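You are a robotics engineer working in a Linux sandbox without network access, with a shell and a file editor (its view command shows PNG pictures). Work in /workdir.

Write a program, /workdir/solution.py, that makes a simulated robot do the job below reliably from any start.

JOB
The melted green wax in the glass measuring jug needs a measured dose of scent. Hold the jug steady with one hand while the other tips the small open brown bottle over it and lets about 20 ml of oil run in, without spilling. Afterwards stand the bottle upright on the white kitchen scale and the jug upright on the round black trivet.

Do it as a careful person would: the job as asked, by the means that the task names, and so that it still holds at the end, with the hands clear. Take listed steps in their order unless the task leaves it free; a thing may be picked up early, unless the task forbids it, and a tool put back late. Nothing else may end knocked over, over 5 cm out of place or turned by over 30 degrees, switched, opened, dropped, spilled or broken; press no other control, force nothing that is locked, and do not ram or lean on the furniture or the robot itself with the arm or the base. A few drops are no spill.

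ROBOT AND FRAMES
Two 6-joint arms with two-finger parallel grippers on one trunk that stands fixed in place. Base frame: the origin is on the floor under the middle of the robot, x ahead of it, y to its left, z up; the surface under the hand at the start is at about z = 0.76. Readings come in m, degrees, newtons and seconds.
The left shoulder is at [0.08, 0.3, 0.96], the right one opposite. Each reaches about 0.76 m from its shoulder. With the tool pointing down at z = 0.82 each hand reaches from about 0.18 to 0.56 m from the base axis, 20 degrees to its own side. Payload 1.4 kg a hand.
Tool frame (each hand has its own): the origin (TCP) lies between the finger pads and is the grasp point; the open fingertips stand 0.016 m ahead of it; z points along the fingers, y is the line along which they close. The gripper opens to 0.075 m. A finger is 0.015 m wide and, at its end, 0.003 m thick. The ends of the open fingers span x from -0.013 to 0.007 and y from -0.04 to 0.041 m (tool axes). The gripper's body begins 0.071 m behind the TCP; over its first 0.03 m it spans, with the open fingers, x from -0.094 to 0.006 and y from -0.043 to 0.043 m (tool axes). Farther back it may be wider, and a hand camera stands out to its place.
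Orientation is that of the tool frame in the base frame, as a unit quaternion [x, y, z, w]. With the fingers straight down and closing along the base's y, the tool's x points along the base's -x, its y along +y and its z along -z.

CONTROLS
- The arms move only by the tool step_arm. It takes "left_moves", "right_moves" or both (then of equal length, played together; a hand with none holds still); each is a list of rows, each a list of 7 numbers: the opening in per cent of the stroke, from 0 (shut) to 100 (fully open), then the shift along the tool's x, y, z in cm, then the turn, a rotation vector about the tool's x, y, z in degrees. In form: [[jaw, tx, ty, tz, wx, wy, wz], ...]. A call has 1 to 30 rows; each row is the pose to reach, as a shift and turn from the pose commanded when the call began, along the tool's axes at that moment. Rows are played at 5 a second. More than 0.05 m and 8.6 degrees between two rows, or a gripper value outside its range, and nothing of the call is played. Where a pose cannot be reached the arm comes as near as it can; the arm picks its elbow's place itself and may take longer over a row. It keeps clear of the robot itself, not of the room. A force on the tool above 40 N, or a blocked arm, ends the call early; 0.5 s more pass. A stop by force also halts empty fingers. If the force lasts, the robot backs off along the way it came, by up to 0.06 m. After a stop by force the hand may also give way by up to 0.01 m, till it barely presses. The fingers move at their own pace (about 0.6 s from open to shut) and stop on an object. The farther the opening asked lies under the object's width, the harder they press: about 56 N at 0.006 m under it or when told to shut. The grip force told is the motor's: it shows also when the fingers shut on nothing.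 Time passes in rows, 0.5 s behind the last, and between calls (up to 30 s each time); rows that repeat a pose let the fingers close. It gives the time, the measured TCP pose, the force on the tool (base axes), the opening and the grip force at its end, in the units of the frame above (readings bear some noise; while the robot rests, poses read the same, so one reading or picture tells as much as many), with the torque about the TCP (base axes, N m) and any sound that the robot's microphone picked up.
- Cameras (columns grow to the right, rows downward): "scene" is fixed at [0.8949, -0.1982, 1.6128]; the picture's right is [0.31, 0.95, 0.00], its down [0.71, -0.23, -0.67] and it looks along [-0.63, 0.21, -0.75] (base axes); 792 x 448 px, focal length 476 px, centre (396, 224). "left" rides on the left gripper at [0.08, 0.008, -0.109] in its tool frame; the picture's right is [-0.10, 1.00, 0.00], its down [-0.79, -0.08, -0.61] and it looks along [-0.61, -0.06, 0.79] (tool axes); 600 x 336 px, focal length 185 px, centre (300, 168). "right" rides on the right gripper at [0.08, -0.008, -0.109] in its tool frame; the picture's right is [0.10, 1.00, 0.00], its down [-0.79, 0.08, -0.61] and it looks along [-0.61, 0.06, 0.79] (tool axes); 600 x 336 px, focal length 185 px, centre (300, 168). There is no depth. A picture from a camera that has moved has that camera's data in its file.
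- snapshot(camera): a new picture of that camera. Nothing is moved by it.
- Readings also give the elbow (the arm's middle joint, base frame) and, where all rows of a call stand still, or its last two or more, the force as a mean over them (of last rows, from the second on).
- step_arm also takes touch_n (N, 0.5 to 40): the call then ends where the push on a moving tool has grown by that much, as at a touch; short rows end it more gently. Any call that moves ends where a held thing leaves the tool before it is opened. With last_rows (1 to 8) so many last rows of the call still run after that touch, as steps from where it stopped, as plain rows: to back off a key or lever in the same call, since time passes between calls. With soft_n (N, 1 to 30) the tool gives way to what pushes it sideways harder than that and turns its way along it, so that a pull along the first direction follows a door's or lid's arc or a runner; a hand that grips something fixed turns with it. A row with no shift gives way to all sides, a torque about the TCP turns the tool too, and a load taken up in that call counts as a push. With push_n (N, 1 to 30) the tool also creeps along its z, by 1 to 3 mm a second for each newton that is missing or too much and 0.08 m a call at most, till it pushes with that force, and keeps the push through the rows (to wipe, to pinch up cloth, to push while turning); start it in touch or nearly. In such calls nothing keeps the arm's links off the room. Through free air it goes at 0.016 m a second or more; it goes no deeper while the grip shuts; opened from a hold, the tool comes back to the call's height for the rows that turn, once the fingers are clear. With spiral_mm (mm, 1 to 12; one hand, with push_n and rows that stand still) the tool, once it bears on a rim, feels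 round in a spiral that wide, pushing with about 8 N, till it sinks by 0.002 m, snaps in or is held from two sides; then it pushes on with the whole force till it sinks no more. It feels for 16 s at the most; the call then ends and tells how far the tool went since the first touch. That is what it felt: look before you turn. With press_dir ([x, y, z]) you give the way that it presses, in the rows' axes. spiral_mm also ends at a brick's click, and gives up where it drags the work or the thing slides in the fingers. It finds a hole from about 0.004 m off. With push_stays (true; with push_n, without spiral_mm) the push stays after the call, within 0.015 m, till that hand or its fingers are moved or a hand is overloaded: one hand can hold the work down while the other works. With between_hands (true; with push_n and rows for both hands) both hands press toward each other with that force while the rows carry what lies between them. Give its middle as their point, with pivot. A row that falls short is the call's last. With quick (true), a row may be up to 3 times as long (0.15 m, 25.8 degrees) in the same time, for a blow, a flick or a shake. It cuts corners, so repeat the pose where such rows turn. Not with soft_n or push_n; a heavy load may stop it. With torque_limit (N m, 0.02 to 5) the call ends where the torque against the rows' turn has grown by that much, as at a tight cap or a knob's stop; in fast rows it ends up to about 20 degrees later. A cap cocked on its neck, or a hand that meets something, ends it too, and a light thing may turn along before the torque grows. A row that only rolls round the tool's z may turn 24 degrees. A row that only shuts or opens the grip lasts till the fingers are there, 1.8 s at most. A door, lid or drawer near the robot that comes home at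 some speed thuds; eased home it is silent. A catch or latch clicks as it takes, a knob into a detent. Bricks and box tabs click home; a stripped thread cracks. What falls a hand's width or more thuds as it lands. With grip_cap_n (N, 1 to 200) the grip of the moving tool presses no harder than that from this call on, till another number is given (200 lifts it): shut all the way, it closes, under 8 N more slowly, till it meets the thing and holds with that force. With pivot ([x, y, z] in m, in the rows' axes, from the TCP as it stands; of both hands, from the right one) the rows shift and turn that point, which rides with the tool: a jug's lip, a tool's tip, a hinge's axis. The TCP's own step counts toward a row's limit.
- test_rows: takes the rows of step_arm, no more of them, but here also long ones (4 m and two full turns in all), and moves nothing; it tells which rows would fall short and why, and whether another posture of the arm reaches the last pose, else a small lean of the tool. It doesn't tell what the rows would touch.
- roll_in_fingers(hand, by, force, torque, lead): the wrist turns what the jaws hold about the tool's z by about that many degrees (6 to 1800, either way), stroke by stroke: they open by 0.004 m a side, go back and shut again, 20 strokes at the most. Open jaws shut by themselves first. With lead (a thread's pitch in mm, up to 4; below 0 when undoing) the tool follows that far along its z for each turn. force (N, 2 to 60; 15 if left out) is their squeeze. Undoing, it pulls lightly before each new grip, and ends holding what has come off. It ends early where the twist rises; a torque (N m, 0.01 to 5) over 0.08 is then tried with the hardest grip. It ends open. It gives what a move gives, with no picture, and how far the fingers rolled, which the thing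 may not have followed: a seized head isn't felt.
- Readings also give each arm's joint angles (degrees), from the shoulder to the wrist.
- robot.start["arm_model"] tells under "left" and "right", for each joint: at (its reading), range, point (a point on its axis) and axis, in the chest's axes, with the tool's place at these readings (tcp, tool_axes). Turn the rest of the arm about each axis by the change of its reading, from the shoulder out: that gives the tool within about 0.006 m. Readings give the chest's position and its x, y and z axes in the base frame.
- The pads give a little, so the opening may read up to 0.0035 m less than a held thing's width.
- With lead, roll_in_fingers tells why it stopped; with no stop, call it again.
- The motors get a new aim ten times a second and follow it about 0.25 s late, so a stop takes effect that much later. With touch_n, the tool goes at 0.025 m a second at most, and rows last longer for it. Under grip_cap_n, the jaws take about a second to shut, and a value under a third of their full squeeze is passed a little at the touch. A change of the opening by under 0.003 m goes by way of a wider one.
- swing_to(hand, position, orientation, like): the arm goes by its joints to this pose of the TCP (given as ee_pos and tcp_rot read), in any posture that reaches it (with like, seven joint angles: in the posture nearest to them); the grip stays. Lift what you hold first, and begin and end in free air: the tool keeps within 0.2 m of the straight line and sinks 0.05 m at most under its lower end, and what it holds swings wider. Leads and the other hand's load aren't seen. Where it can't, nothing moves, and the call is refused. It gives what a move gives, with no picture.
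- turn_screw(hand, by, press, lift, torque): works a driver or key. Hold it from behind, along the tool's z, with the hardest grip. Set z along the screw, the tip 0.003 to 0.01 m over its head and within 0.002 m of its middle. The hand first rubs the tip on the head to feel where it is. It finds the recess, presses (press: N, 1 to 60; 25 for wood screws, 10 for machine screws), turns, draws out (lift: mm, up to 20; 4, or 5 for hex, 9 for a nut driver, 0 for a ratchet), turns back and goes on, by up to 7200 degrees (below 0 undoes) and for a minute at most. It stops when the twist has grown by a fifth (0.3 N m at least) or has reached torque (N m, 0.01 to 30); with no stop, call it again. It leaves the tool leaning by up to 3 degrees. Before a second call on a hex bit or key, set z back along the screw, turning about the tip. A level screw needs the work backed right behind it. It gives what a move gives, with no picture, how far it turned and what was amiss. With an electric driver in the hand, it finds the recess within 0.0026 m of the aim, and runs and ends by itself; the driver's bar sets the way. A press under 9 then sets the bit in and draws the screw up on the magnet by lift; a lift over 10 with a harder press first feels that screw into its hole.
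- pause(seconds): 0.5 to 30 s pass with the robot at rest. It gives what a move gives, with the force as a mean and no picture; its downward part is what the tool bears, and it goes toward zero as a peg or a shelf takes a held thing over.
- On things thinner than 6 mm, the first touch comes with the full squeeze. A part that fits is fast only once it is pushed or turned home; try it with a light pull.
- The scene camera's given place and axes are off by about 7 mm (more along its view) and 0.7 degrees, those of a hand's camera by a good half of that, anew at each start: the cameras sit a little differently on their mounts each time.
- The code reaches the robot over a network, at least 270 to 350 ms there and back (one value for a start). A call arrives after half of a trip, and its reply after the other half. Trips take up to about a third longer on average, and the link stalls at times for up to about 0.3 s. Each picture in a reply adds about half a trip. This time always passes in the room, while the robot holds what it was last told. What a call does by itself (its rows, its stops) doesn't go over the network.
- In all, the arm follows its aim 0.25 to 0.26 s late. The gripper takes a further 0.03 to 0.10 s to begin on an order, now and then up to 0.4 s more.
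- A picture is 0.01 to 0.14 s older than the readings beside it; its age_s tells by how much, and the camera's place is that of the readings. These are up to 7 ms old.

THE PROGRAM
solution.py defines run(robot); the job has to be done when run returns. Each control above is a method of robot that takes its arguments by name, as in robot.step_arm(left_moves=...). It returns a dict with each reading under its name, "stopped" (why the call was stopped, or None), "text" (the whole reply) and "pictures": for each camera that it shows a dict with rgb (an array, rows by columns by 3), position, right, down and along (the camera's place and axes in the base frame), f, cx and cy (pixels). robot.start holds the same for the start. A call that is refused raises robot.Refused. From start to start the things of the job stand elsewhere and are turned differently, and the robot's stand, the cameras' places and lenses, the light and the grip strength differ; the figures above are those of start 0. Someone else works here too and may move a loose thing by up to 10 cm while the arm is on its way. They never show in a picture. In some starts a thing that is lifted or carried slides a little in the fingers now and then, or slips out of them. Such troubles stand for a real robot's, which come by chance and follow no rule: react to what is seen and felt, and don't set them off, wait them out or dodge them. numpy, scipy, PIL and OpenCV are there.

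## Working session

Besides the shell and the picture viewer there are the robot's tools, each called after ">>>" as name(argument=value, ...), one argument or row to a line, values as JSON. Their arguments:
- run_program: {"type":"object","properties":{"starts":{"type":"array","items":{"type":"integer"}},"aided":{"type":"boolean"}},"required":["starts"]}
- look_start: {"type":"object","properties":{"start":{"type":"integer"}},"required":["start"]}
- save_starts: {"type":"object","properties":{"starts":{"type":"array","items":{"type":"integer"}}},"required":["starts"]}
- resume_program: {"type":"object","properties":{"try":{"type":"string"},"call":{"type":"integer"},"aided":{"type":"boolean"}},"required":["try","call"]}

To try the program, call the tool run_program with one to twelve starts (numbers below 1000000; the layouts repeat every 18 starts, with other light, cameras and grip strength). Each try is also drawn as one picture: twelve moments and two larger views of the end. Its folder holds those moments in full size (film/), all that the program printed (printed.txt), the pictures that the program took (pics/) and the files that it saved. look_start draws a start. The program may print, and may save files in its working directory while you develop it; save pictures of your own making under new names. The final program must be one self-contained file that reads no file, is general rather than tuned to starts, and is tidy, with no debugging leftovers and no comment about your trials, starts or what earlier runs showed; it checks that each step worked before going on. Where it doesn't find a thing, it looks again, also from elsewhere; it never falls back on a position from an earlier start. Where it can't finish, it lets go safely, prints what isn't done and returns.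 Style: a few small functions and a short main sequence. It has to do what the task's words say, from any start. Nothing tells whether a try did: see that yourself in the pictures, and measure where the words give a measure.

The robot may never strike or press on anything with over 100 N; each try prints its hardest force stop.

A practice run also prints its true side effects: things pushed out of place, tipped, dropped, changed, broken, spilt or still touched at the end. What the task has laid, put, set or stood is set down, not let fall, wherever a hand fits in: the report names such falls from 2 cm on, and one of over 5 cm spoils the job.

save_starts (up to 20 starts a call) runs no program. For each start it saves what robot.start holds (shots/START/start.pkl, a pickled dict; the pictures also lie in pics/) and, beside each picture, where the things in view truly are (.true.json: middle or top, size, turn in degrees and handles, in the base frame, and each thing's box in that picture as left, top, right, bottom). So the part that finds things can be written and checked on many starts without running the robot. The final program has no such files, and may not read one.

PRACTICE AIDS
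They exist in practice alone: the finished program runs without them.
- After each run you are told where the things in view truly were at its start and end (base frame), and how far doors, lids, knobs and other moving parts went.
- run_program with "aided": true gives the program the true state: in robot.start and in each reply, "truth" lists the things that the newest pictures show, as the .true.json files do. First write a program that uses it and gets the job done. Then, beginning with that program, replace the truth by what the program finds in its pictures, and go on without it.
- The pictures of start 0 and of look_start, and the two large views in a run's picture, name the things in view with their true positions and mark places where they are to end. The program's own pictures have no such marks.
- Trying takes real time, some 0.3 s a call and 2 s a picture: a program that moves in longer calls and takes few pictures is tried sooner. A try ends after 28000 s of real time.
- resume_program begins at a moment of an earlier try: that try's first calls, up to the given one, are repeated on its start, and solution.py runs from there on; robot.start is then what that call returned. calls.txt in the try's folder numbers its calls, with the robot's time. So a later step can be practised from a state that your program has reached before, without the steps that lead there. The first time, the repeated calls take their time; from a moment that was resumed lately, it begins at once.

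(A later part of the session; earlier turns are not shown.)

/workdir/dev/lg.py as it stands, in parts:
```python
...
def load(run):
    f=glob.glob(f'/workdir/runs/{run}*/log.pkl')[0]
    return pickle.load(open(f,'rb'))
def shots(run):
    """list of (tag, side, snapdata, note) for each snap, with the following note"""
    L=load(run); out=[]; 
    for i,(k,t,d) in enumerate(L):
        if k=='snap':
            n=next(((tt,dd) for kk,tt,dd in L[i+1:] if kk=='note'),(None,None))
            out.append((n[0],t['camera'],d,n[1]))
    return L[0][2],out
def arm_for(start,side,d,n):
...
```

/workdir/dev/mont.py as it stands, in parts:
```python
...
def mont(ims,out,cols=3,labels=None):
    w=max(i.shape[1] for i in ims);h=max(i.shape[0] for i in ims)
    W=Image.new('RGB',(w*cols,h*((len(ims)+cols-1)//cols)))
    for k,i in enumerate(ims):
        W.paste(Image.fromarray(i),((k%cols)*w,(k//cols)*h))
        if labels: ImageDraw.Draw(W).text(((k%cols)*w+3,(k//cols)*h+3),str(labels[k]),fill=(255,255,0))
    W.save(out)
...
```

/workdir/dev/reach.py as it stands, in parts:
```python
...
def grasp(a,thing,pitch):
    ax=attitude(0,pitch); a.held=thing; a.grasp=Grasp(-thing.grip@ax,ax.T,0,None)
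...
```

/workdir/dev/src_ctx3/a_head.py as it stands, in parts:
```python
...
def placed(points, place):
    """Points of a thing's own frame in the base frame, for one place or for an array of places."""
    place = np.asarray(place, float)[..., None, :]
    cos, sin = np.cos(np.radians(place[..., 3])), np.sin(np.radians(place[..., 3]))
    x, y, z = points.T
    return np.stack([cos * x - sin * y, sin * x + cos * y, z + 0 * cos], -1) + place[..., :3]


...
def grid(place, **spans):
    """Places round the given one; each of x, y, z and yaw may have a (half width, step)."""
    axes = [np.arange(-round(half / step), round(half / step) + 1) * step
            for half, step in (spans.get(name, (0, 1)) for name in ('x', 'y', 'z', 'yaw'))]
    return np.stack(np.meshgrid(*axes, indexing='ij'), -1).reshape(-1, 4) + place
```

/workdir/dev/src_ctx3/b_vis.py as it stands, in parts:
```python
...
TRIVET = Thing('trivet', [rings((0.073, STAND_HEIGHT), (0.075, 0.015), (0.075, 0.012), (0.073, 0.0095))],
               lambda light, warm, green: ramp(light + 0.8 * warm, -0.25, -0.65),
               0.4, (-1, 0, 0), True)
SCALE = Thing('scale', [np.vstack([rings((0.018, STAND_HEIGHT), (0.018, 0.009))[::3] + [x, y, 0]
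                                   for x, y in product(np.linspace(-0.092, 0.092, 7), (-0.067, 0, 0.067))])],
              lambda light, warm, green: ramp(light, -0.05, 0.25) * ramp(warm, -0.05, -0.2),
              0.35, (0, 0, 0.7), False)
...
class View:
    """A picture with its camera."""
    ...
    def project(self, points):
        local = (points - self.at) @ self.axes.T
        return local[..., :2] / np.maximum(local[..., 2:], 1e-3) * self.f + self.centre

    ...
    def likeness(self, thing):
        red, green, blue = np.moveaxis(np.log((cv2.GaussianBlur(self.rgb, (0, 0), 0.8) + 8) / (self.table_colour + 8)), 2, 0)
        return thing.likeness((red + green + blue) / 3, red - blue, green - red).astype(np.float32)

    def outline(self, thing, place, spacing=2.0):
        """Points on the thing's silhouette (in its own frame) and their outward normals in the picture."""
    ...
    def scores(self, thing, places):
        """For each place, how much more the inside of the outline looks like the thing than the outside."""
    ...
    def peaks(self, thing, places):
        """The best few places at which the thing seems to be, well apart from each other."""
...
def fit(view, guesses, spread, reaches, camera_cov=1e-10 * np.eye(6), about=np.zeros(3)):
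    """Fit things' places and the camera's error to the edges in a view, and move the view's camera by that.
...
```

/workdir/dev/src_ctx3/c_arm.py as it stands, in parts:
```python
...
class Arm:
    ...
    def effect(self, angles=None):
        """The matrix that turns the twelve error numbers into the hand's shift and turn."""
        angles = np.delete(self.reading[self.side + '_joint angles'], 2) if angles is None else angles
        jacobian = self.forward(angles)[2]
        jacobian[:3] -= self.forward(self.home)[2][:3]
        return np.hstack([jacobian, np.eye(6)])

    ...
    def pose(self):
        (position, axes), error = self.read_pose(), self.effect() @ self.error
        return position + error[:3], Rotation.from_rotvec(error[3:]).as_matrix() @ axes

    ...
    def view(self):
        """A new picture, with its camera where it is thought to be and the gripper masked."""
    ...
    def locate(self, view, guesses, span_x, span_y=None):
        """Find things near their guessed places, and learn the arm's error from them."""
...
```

```bash
cd /workdir; cat runs/012_start47/notes.txt | cut -c1-170; cat > /tmp/a.py <<'E'
exec(open('/workdir/dev/lg.py').read())
Ls=pickle.load(open('/workdir/dev/layouts.pkl','rb'))
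rng=np.random.default_rng(0)
for s in range(36):
    st=pickle.load(open(f'/workdir/shots/{s}/start.pkl','rb'))
    out=[]
    for stand in (TRIVET,SCALE):
        v=View(st['pictures']['scene']); true=Ls[s%18][stand.name]
        g=true+np.r_[rng.uniform(-.07,.07,2),0,0]
        r=[]
        for peak in list(v.peaks(stand,grid(g,x=(.12,.006),y=(.12,.006))))[:2]:
            (p,),(sh,),_,_=fit(v,[(stand,peak)],[.015,.015,0,8],(5,3,2,2))
            r.append('%s %.2f'%(np.round((p-true)[:2]*1000),sh))
        out.append('%-45s'%' '.join(r))
    print(s,*out)
E
python3 /tmp/a.py
```

```text
  4.3 #1 r survey       w74.9  | bottle z0 off [-7. -6.  1.] t0 | scale z0 off [-4. -5.  0.] t0 | trivet z0 off [-10.  -5.   0.] t0
 13.8 #2 r take_bottle  w74.9  | bottle z0 off [-3. -3.  1.] t0
 17.1 #3 r take_bottle  w74.9  | bottle z0 off [-2. -2.  1.] t0
 20.3 #4 r take_bottle  w74.9  | bottle z0 off [-3. -1.  1.] t0
 24.6 #5 r take_bottle  w74.9  | bottle z0 off [-2.  0.  1.] t0
 27.4 #5 r take         w40.6 F51 tcp [ 2.  0. 54.] | bottle z0 off [-1. -1.  1.] t0
 31.7 #6 r grip/take_bottle w40.6 tilt 0.5 | bottle z44 off [-2. -1.  1.] t1
 40.1 #8 l survey       w74.9  | jug z0 off [ 3. -8.  0.] t0 az-99 | trivet z0 off [-12.  -8.   0.] t0
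 46.4 #9 l find_jug     w74.9  | jug z0 off [ 7. -6.  0.] t0 az-99
 51.7 #10 l find_jug     w74.9  | jug z0 off [ 6. -4.  0.] t0 az-99
 51.7 #10 l HANDLE       w74.9  | jug z0 off [ 6. -4.  0.] t0 az-6
 59.7 #11 l take_handle  w74.9  | jug z0 off [ 2. -2.  0.] t0 az-8
 62.9 #12 l take_handle  w74.9  | jug z0 off [ 1. -2.  0.] t0 az-4
 65.5 #13 l take_handle  w74.9  | jug z0 off [-1. -3.  0.] t0 az-4
 68.5 #13 l take         w12.0 F52 tcp [70.  0. 84.] | jug z0 off [-3. -3.  0.] t0 az-4
 72.9 #14 l grip/take_jug w12.0 tilt 2.1 | jug z38 off [-4. -3.  2.] t2 az-2
 79.9 #15 l grip/dose    w12.0 tilt 0.7 | jug z49 off [-0. -7.  1.] t1 az-2
 82.8 #16 r grip/dose    w40.2 tilt 1.7 | bottle z56 off [ 2. -2.  1.] t2
 98.3 #17 r dose         w40.2 
 99.8 #18 r grip/dose    w40.2 tilt 43.2 | bottle z144 off [ 22. -28.  18.] t43
106.9 #19 l grip/find_brim w12.0 tilt 0.4 btilt 74.14 (74.0) | jug z44 off [-0. -7.  1.] t0 az-2
110.0 #20 l grip/find_brim w12.0 tilt 0.4 btilt 76.39 (76.0) | jug z44 off [-1. -7.  1.] t0 az-2
112.9 #21 l grip/find_brim w12.0 tilt 0.3 btilt 76.66 (77.0) | jug z44 off [ 0. -7.  2.] t0 az-2
115.8 #22 l grip/find_brim w12.0 tilt 0.3 btilt 77.21 (77.0) | jug z44 off [ 0. -7.  2.] t0 az-2
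118.8 #23 l grip/find_brim w12.0 tilt 0.4 btilt 77.42 (77.0) | jug z44 off [ 0. -7.  2.] t0 az-2
121.7 #24 l grip/find_brim w12.0 tilt 0.4 btilt 78.37 (78.0) | jug z44 off [ 0. -7.  2.] t0 az-2
124.7 #25 l grip/find_brim w12.0 tilt 0.4 btilt 78.53 (78.0) | jug z44 off [ 0. -7.  2.] t1 az-2
127.6 #26 l grip/find_brim w12.0 tilt 0.4 btilt 79.33 (79.0) | jug z44 off [ 0. -7.  2.] t1 az-2
BRIM 78.93
130.6 #27 l grip/dose    w12.0 tilt 0.5 btilt 80.15 (80.0) | jug z44 off [-0. -7.  2.] t1 az-2
133.6 #28 l grip/dose    w12.0 tilt 0.5 btilt 81.44 (81.0) | jug z44 off [-0. -7.  2.] t1 az-2
136.5 #29 l grip/dose    w12.0 tilt 0.5 btilt 82.55 (83.0) | jug z44 off [-0. -7.  2.] t1 az-2
139.5 #30 l grip/dose    w12.0 tilt 0.5 btilt 83.62 (84.0) | jug z44 off [-0. -7.  2.] t1 az-2
142.5 #31 l grip/dose    w12.0 tilt 0.5 btilt 84.18 (84.0) | jug z43 off [-0. -7.  1.] t1 az-2
145.5 #32 l grip/dose    w12.0 tilt 4.6 btilt 85.01 (85.0) | jug z50 off [  2. -11.   8.] t1 az-2
168.3 #33 r put_on       w40.1  | scale z0 off [49. -3.  0.] t0
174.2 #34 r grip/put_on  w40.1 tilt 0.6 | bottle z51 off [ 6. -1.  2.] t1
187.8 #35 r release      w40.1 Fz 3.0 | bottle z19 off [9. 0. 1.] t3
199.3 #36 r put_on       w75.2  | bottle z18 off [ 2. -2.  1.] t0 | scale z0 off [ 2. -2.  0.] t0
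203.3 #37 l put_on       w12.0 
206.2 #38 l put_on       w12.0  | trivet z0 off [ 3. -9.  0.] t0
211.0 #39 l grip/put_on  w12.0 tilt 0.5 | jug z55 off [ 6. -8.  1.] t5 az-1
221.9 #40 l release      w12.0 Fz -1.5 | jug z22 off [  7. -10.   1.] t4 az-1
234.7 #41 l put_on       w74.9  | jug z18 off [  4. -10.   0.] t0 az-2 | trivet z0 off [ 2. -8.  0.] t0
0 [-7.  6.] 0.72                                [-10.   3.] 0.89 [48.  3.] 0.42              
1 [11. -5.] 0.93 [-55. 174.] 0.29               [5. 1.] 0.47 [-27.  -3.] 0.24                
2 [17. 10.] 0.99                                [14.  9.] 0.77 [-10.   9.] 0.52              
3 [-9. -7.] 0.95                                [-15. -13.] 0.50 [ 23. -13.] 0.30            
4 [12. -1.] 0.96                                [10. -6.] 0.88 [46. -6.] 0.51                
5 [ 9. -4.] 0.86 [-174.   46.] 0.33             [  8. -14.] 0.66                             
6 [13.  5.] 0.96                                [ 8. -4.] 0.46 [43. -5.] 0.27                
7 [13. -3.] 0.98                                [14. -5.] 0.72 [62. -4.] 0.48                
8 [-17.  -4.] 0.98                              [-14.  -3.] 1.00 [-44.  -4.] 0.50            
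9 [ 0. -0.] 0.90                                [-3.  0.] 0.75 [35.  0.] 0.46                
10 [-10.  -3.] 0.45                              [-9. -7.] 0.72 [-52.  -6.] 0.32              
11 [-12.  -1.] 0.89                              [-14.  -3.] 0.50 [24. -3.] 0.28              
12 [-6. -4.] 0.71                                [-12.  -4.] 0.72 [26. -4.] 0.41              
13 [-8. -6.] 0.97                                [-5. -6.] 0.68                               
14 [-7. -9.] 0.55                                [ -7. -15.] 0.86 [ 28. -15.] 0.47            
15 [4. 1.] 0.43 [ -1. -22.] 0.72                 [  5. -27.] 0.64 [-15. -33.] 0.28            
16 [-13.  -5.] 0.53                              [-13.  -8.] 0.97 [21. -8.] 0.47              
17 [17.  2.] 0.55                                [ 1. -1.] 0.52 [38. -1.] 0.29                
18 [14. -2.] 0.76                                [ 8. -1.] 0.53 [83. -1.] 0.28                
19 [-3. -9.] 0.95                                [-10. -13.] 0.49                             
20 [-5.  3.] 0.95                                [-7.  4.] 0.70 [-7. 19.] 0.27                
21 [6. 6.] 0.96                                  [3. 0.] 0.46 [42. -0.] 0.31                  
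22 [-13.   6.] 0.58                              [-15.   4.] 0.97 [21.  4.] 0.45              
23 [-12.   3.] 0.90                              [-16.  -5.] 0.51 [-60.  -4.] 0.41            
24 [ 8. -6.] 0.94 [-157.  121.] 0.20             [  1. -13.] 0.50 [-41. -12.] 0.40            
25 [ -1. -18.] 1.00                              [ -4. -17.] 0.77 [ 54. -17.] 0.39            
26 [ 5. -8.] 1.00                                [ 0. -4.] 0.57 [-28.  -4.] 0.37              
27 [  0. -17.] 0.97                              [  2. -17.] 0.88 [ 29. -16.] 0.50            
28 [10. -6.] 0.74                                [ 6. -1.] 0.50 [47. -0.] 0.31                
29 [-15.  16.] 0.99                              [-14.  15.] 0.86 [15. 15.] 0.51              
30 [1. 1.] 0.95                                  [ 1. -8.] 0.65 [-48.  -8.] 0.39              
31 [-3.  6.] 0.96                                [-3.  5.] 0.79 [-28.   5.] 0.51              
32 [9. 1.] 0.44                                  [-1. -5.] 0.52 [-38.  -3.] 0.41              
33 [ 7. 11.] 0.45                                [ 7. -3.] 0.49 [-89.  -5.] 0.23              
34 [  7. -19.] 0.92                              [  6. -18.] 0.76 [ 43. -18.] 0.48            
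35 [ 11. -24.] 0.90                              [ 10. -28.] 0.68 [ 48. -28.] 0.42            
```

```bash
cd /workdir; cat > /tmp/a.py <<'E'
exec(open('/workdir/dev/lg.py').read())
start,S=shots('012_start47')
ims=[];lab=[]
for i in (15,17,18,26,32,39):
    tag,side,d,n=S[i]
    a=arm_for(start,side,d,n); v=a.view()
    ims.append(d['pictures'][side]['rgb']); lab.append('%d %s'%(i,tag))
    if side=='left':
        r=a.locate(v,[(TRIVET,n['truth']['trivet'][:4]+[.02,.02,0,0])],.12)
        v=a.view(); print(i,r,n['truth']['trivet'], [fit(v,[(TRIVET,p)],[.015,.015,0,8],(7,5,3,2,2))[:2] for p in v.peaks(TRIVET,grid(n['truth']['trivet'][:4],x=(.1,.004),y=(.1,.004)))])
for i,(tag,side,d,n) in enumerate(S):
    if side=='right' and n['held'] and 'truth' in d:
        a=arm_for(start,side,d,n); p,ax=a.pose(); c=p+ax@(a.grasp.offset+a.grasp.axes[:,2]*.0565)
        t=[t for t in d['truth'] if t['name']=='fragrance oil bottle']
        print(i,tag,(c-t[0]['centre'])*1000)
mont(ims,'/tmp/m.png',2,lab)
E
python3 /tmp/a.py
```

```text
15 {'trivet': array([0.46, 0.01, 0.76, 0.02])} [0.46 0.02 0.76 0.   0.  ] [(array([[ 0.45, -0.  ,  0.76,  0.49]]), [np.float64(0.2595419847328244)]), (array([[ 0.46,  0.01,  0.76, -3.41]]), [np.float64(0.532258064516129)])]
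26 {'trivet': array([ 0.47,  0.01,  0.76, -0.35])} [0.46 0.02 0.76 0.   0.  ] [(array([[ 0.44, -0.  ,  0.76,  0.34]]), [np.float64(0.29545454545454547)])]
32 {} [0.46 0.02 0.76 0.   0.  ] [(array([[ 0.44, -0.01,  0.76,  0.89]]), [np.float64(0.3106060606060606)])]
39 {'trivet': array([ 0.47,  0.01,  0.76, -3.02])} [0.46 0.02 0.76 0.   0.  ] [(array([[ 0.47, -0.01,  0.76, -0.37]]), [np.float64(0.26515151515151514)]), (array([[0.47, 0.01, 0.76, 1.67]]), [np.float64(0.496)])]
6 grip/take_bottle [-1.76 -0.45  1.04]
16 grip/dose [ 0.45 -2.79  0.97]
17 dose [-4.55  0.25  2.83]
18 grip/dose [-4.55  0.35  2.83]
33 put_on [ 5.89 -2.42  0.16]
34 grip/put_on [ 6.62 -1.7   1.51]
35 release [6.03 0.15 0.7 ]
```

View /tmp/m.png

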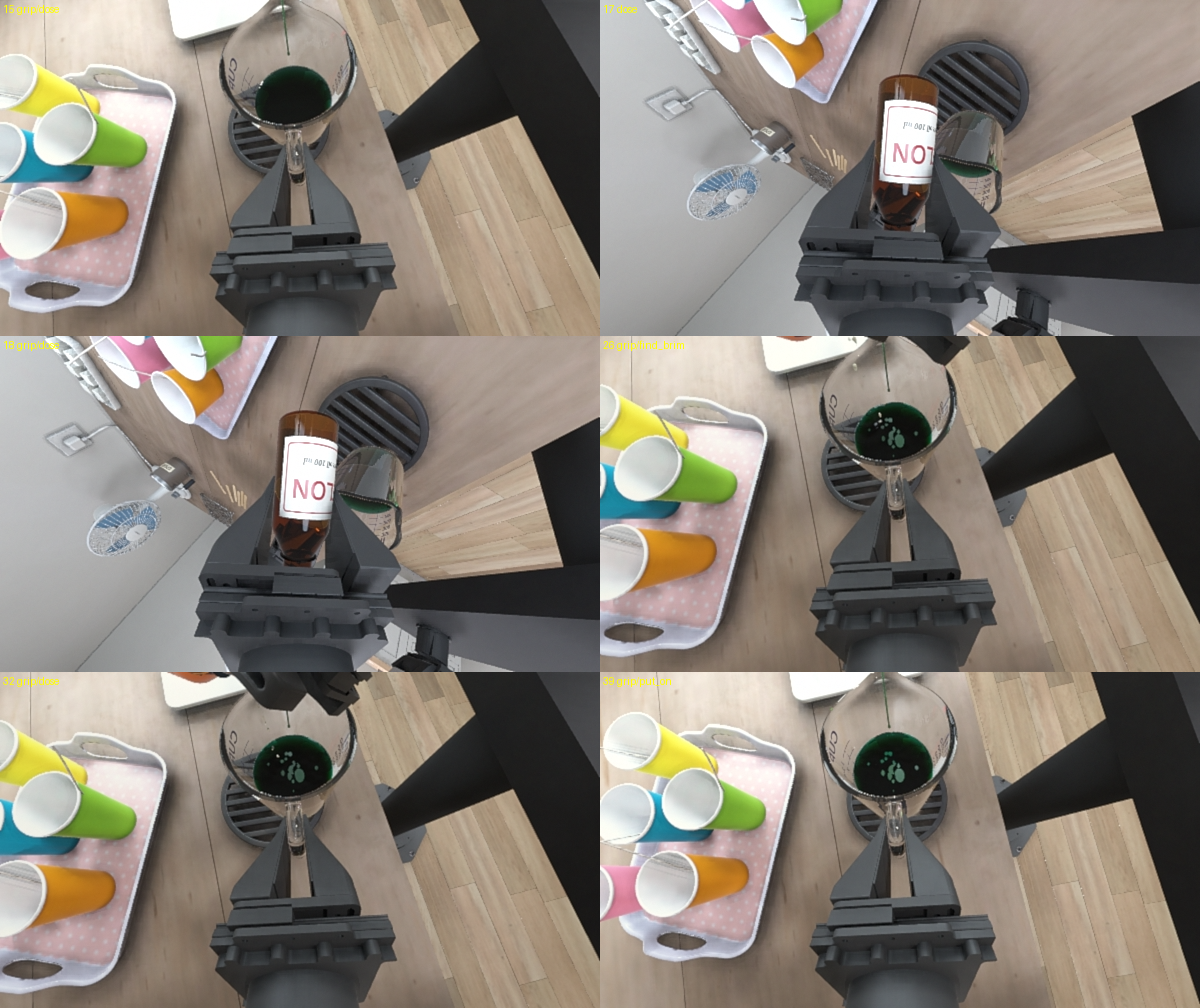

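```bash
cd /workdir; cat > /tmp/a.py <<'E'
exec(open('/workdir/dev/lg.py').read())
start,S=shots('012_start47')
tag,side,d,n=S[17]
a=arm_for(start,side,d,n); v=a.view()
T=n['truth']['trivet'][:4]
print(v.table_colour)
G=grid(T,x=(.05,.004),y=(.05,.004)); sc=v.scores(TRIVET,G); print(sc.max(),G[sc.argmax()]-T)
im=np.ascontiguousarray(v.rgb.astype(np.uint8)); 
for p in v.project(placed(v.outline(TRIVET,T)[0],T)): im[int(p[1]),int(p[0])]=(255,0,0)
eff=a.effect()
print(fit(v,[(TRIVET,G[sc.argmax()])],[.015,.015,0,8],(7,5,3,2,2),eff@a.cov@eff.T,a.pose()[0])[:3])
mont([im,np.dstack([np.uint8(255*v.likeness(TRIVET)*v.clear)]*3)],'/tmp/m.png',2)
E
python3 /tmp/a.py
```

```text
[86.5 79.  83. ]
0.25729412 [0.   0.02 0.   0.  ]
(array([[0.47, 0.05, 0.76, 0.76]]), [np.float64(0.26811594202898553)], array([-0., -0., -0., -0.,  0.,  0.]))
```

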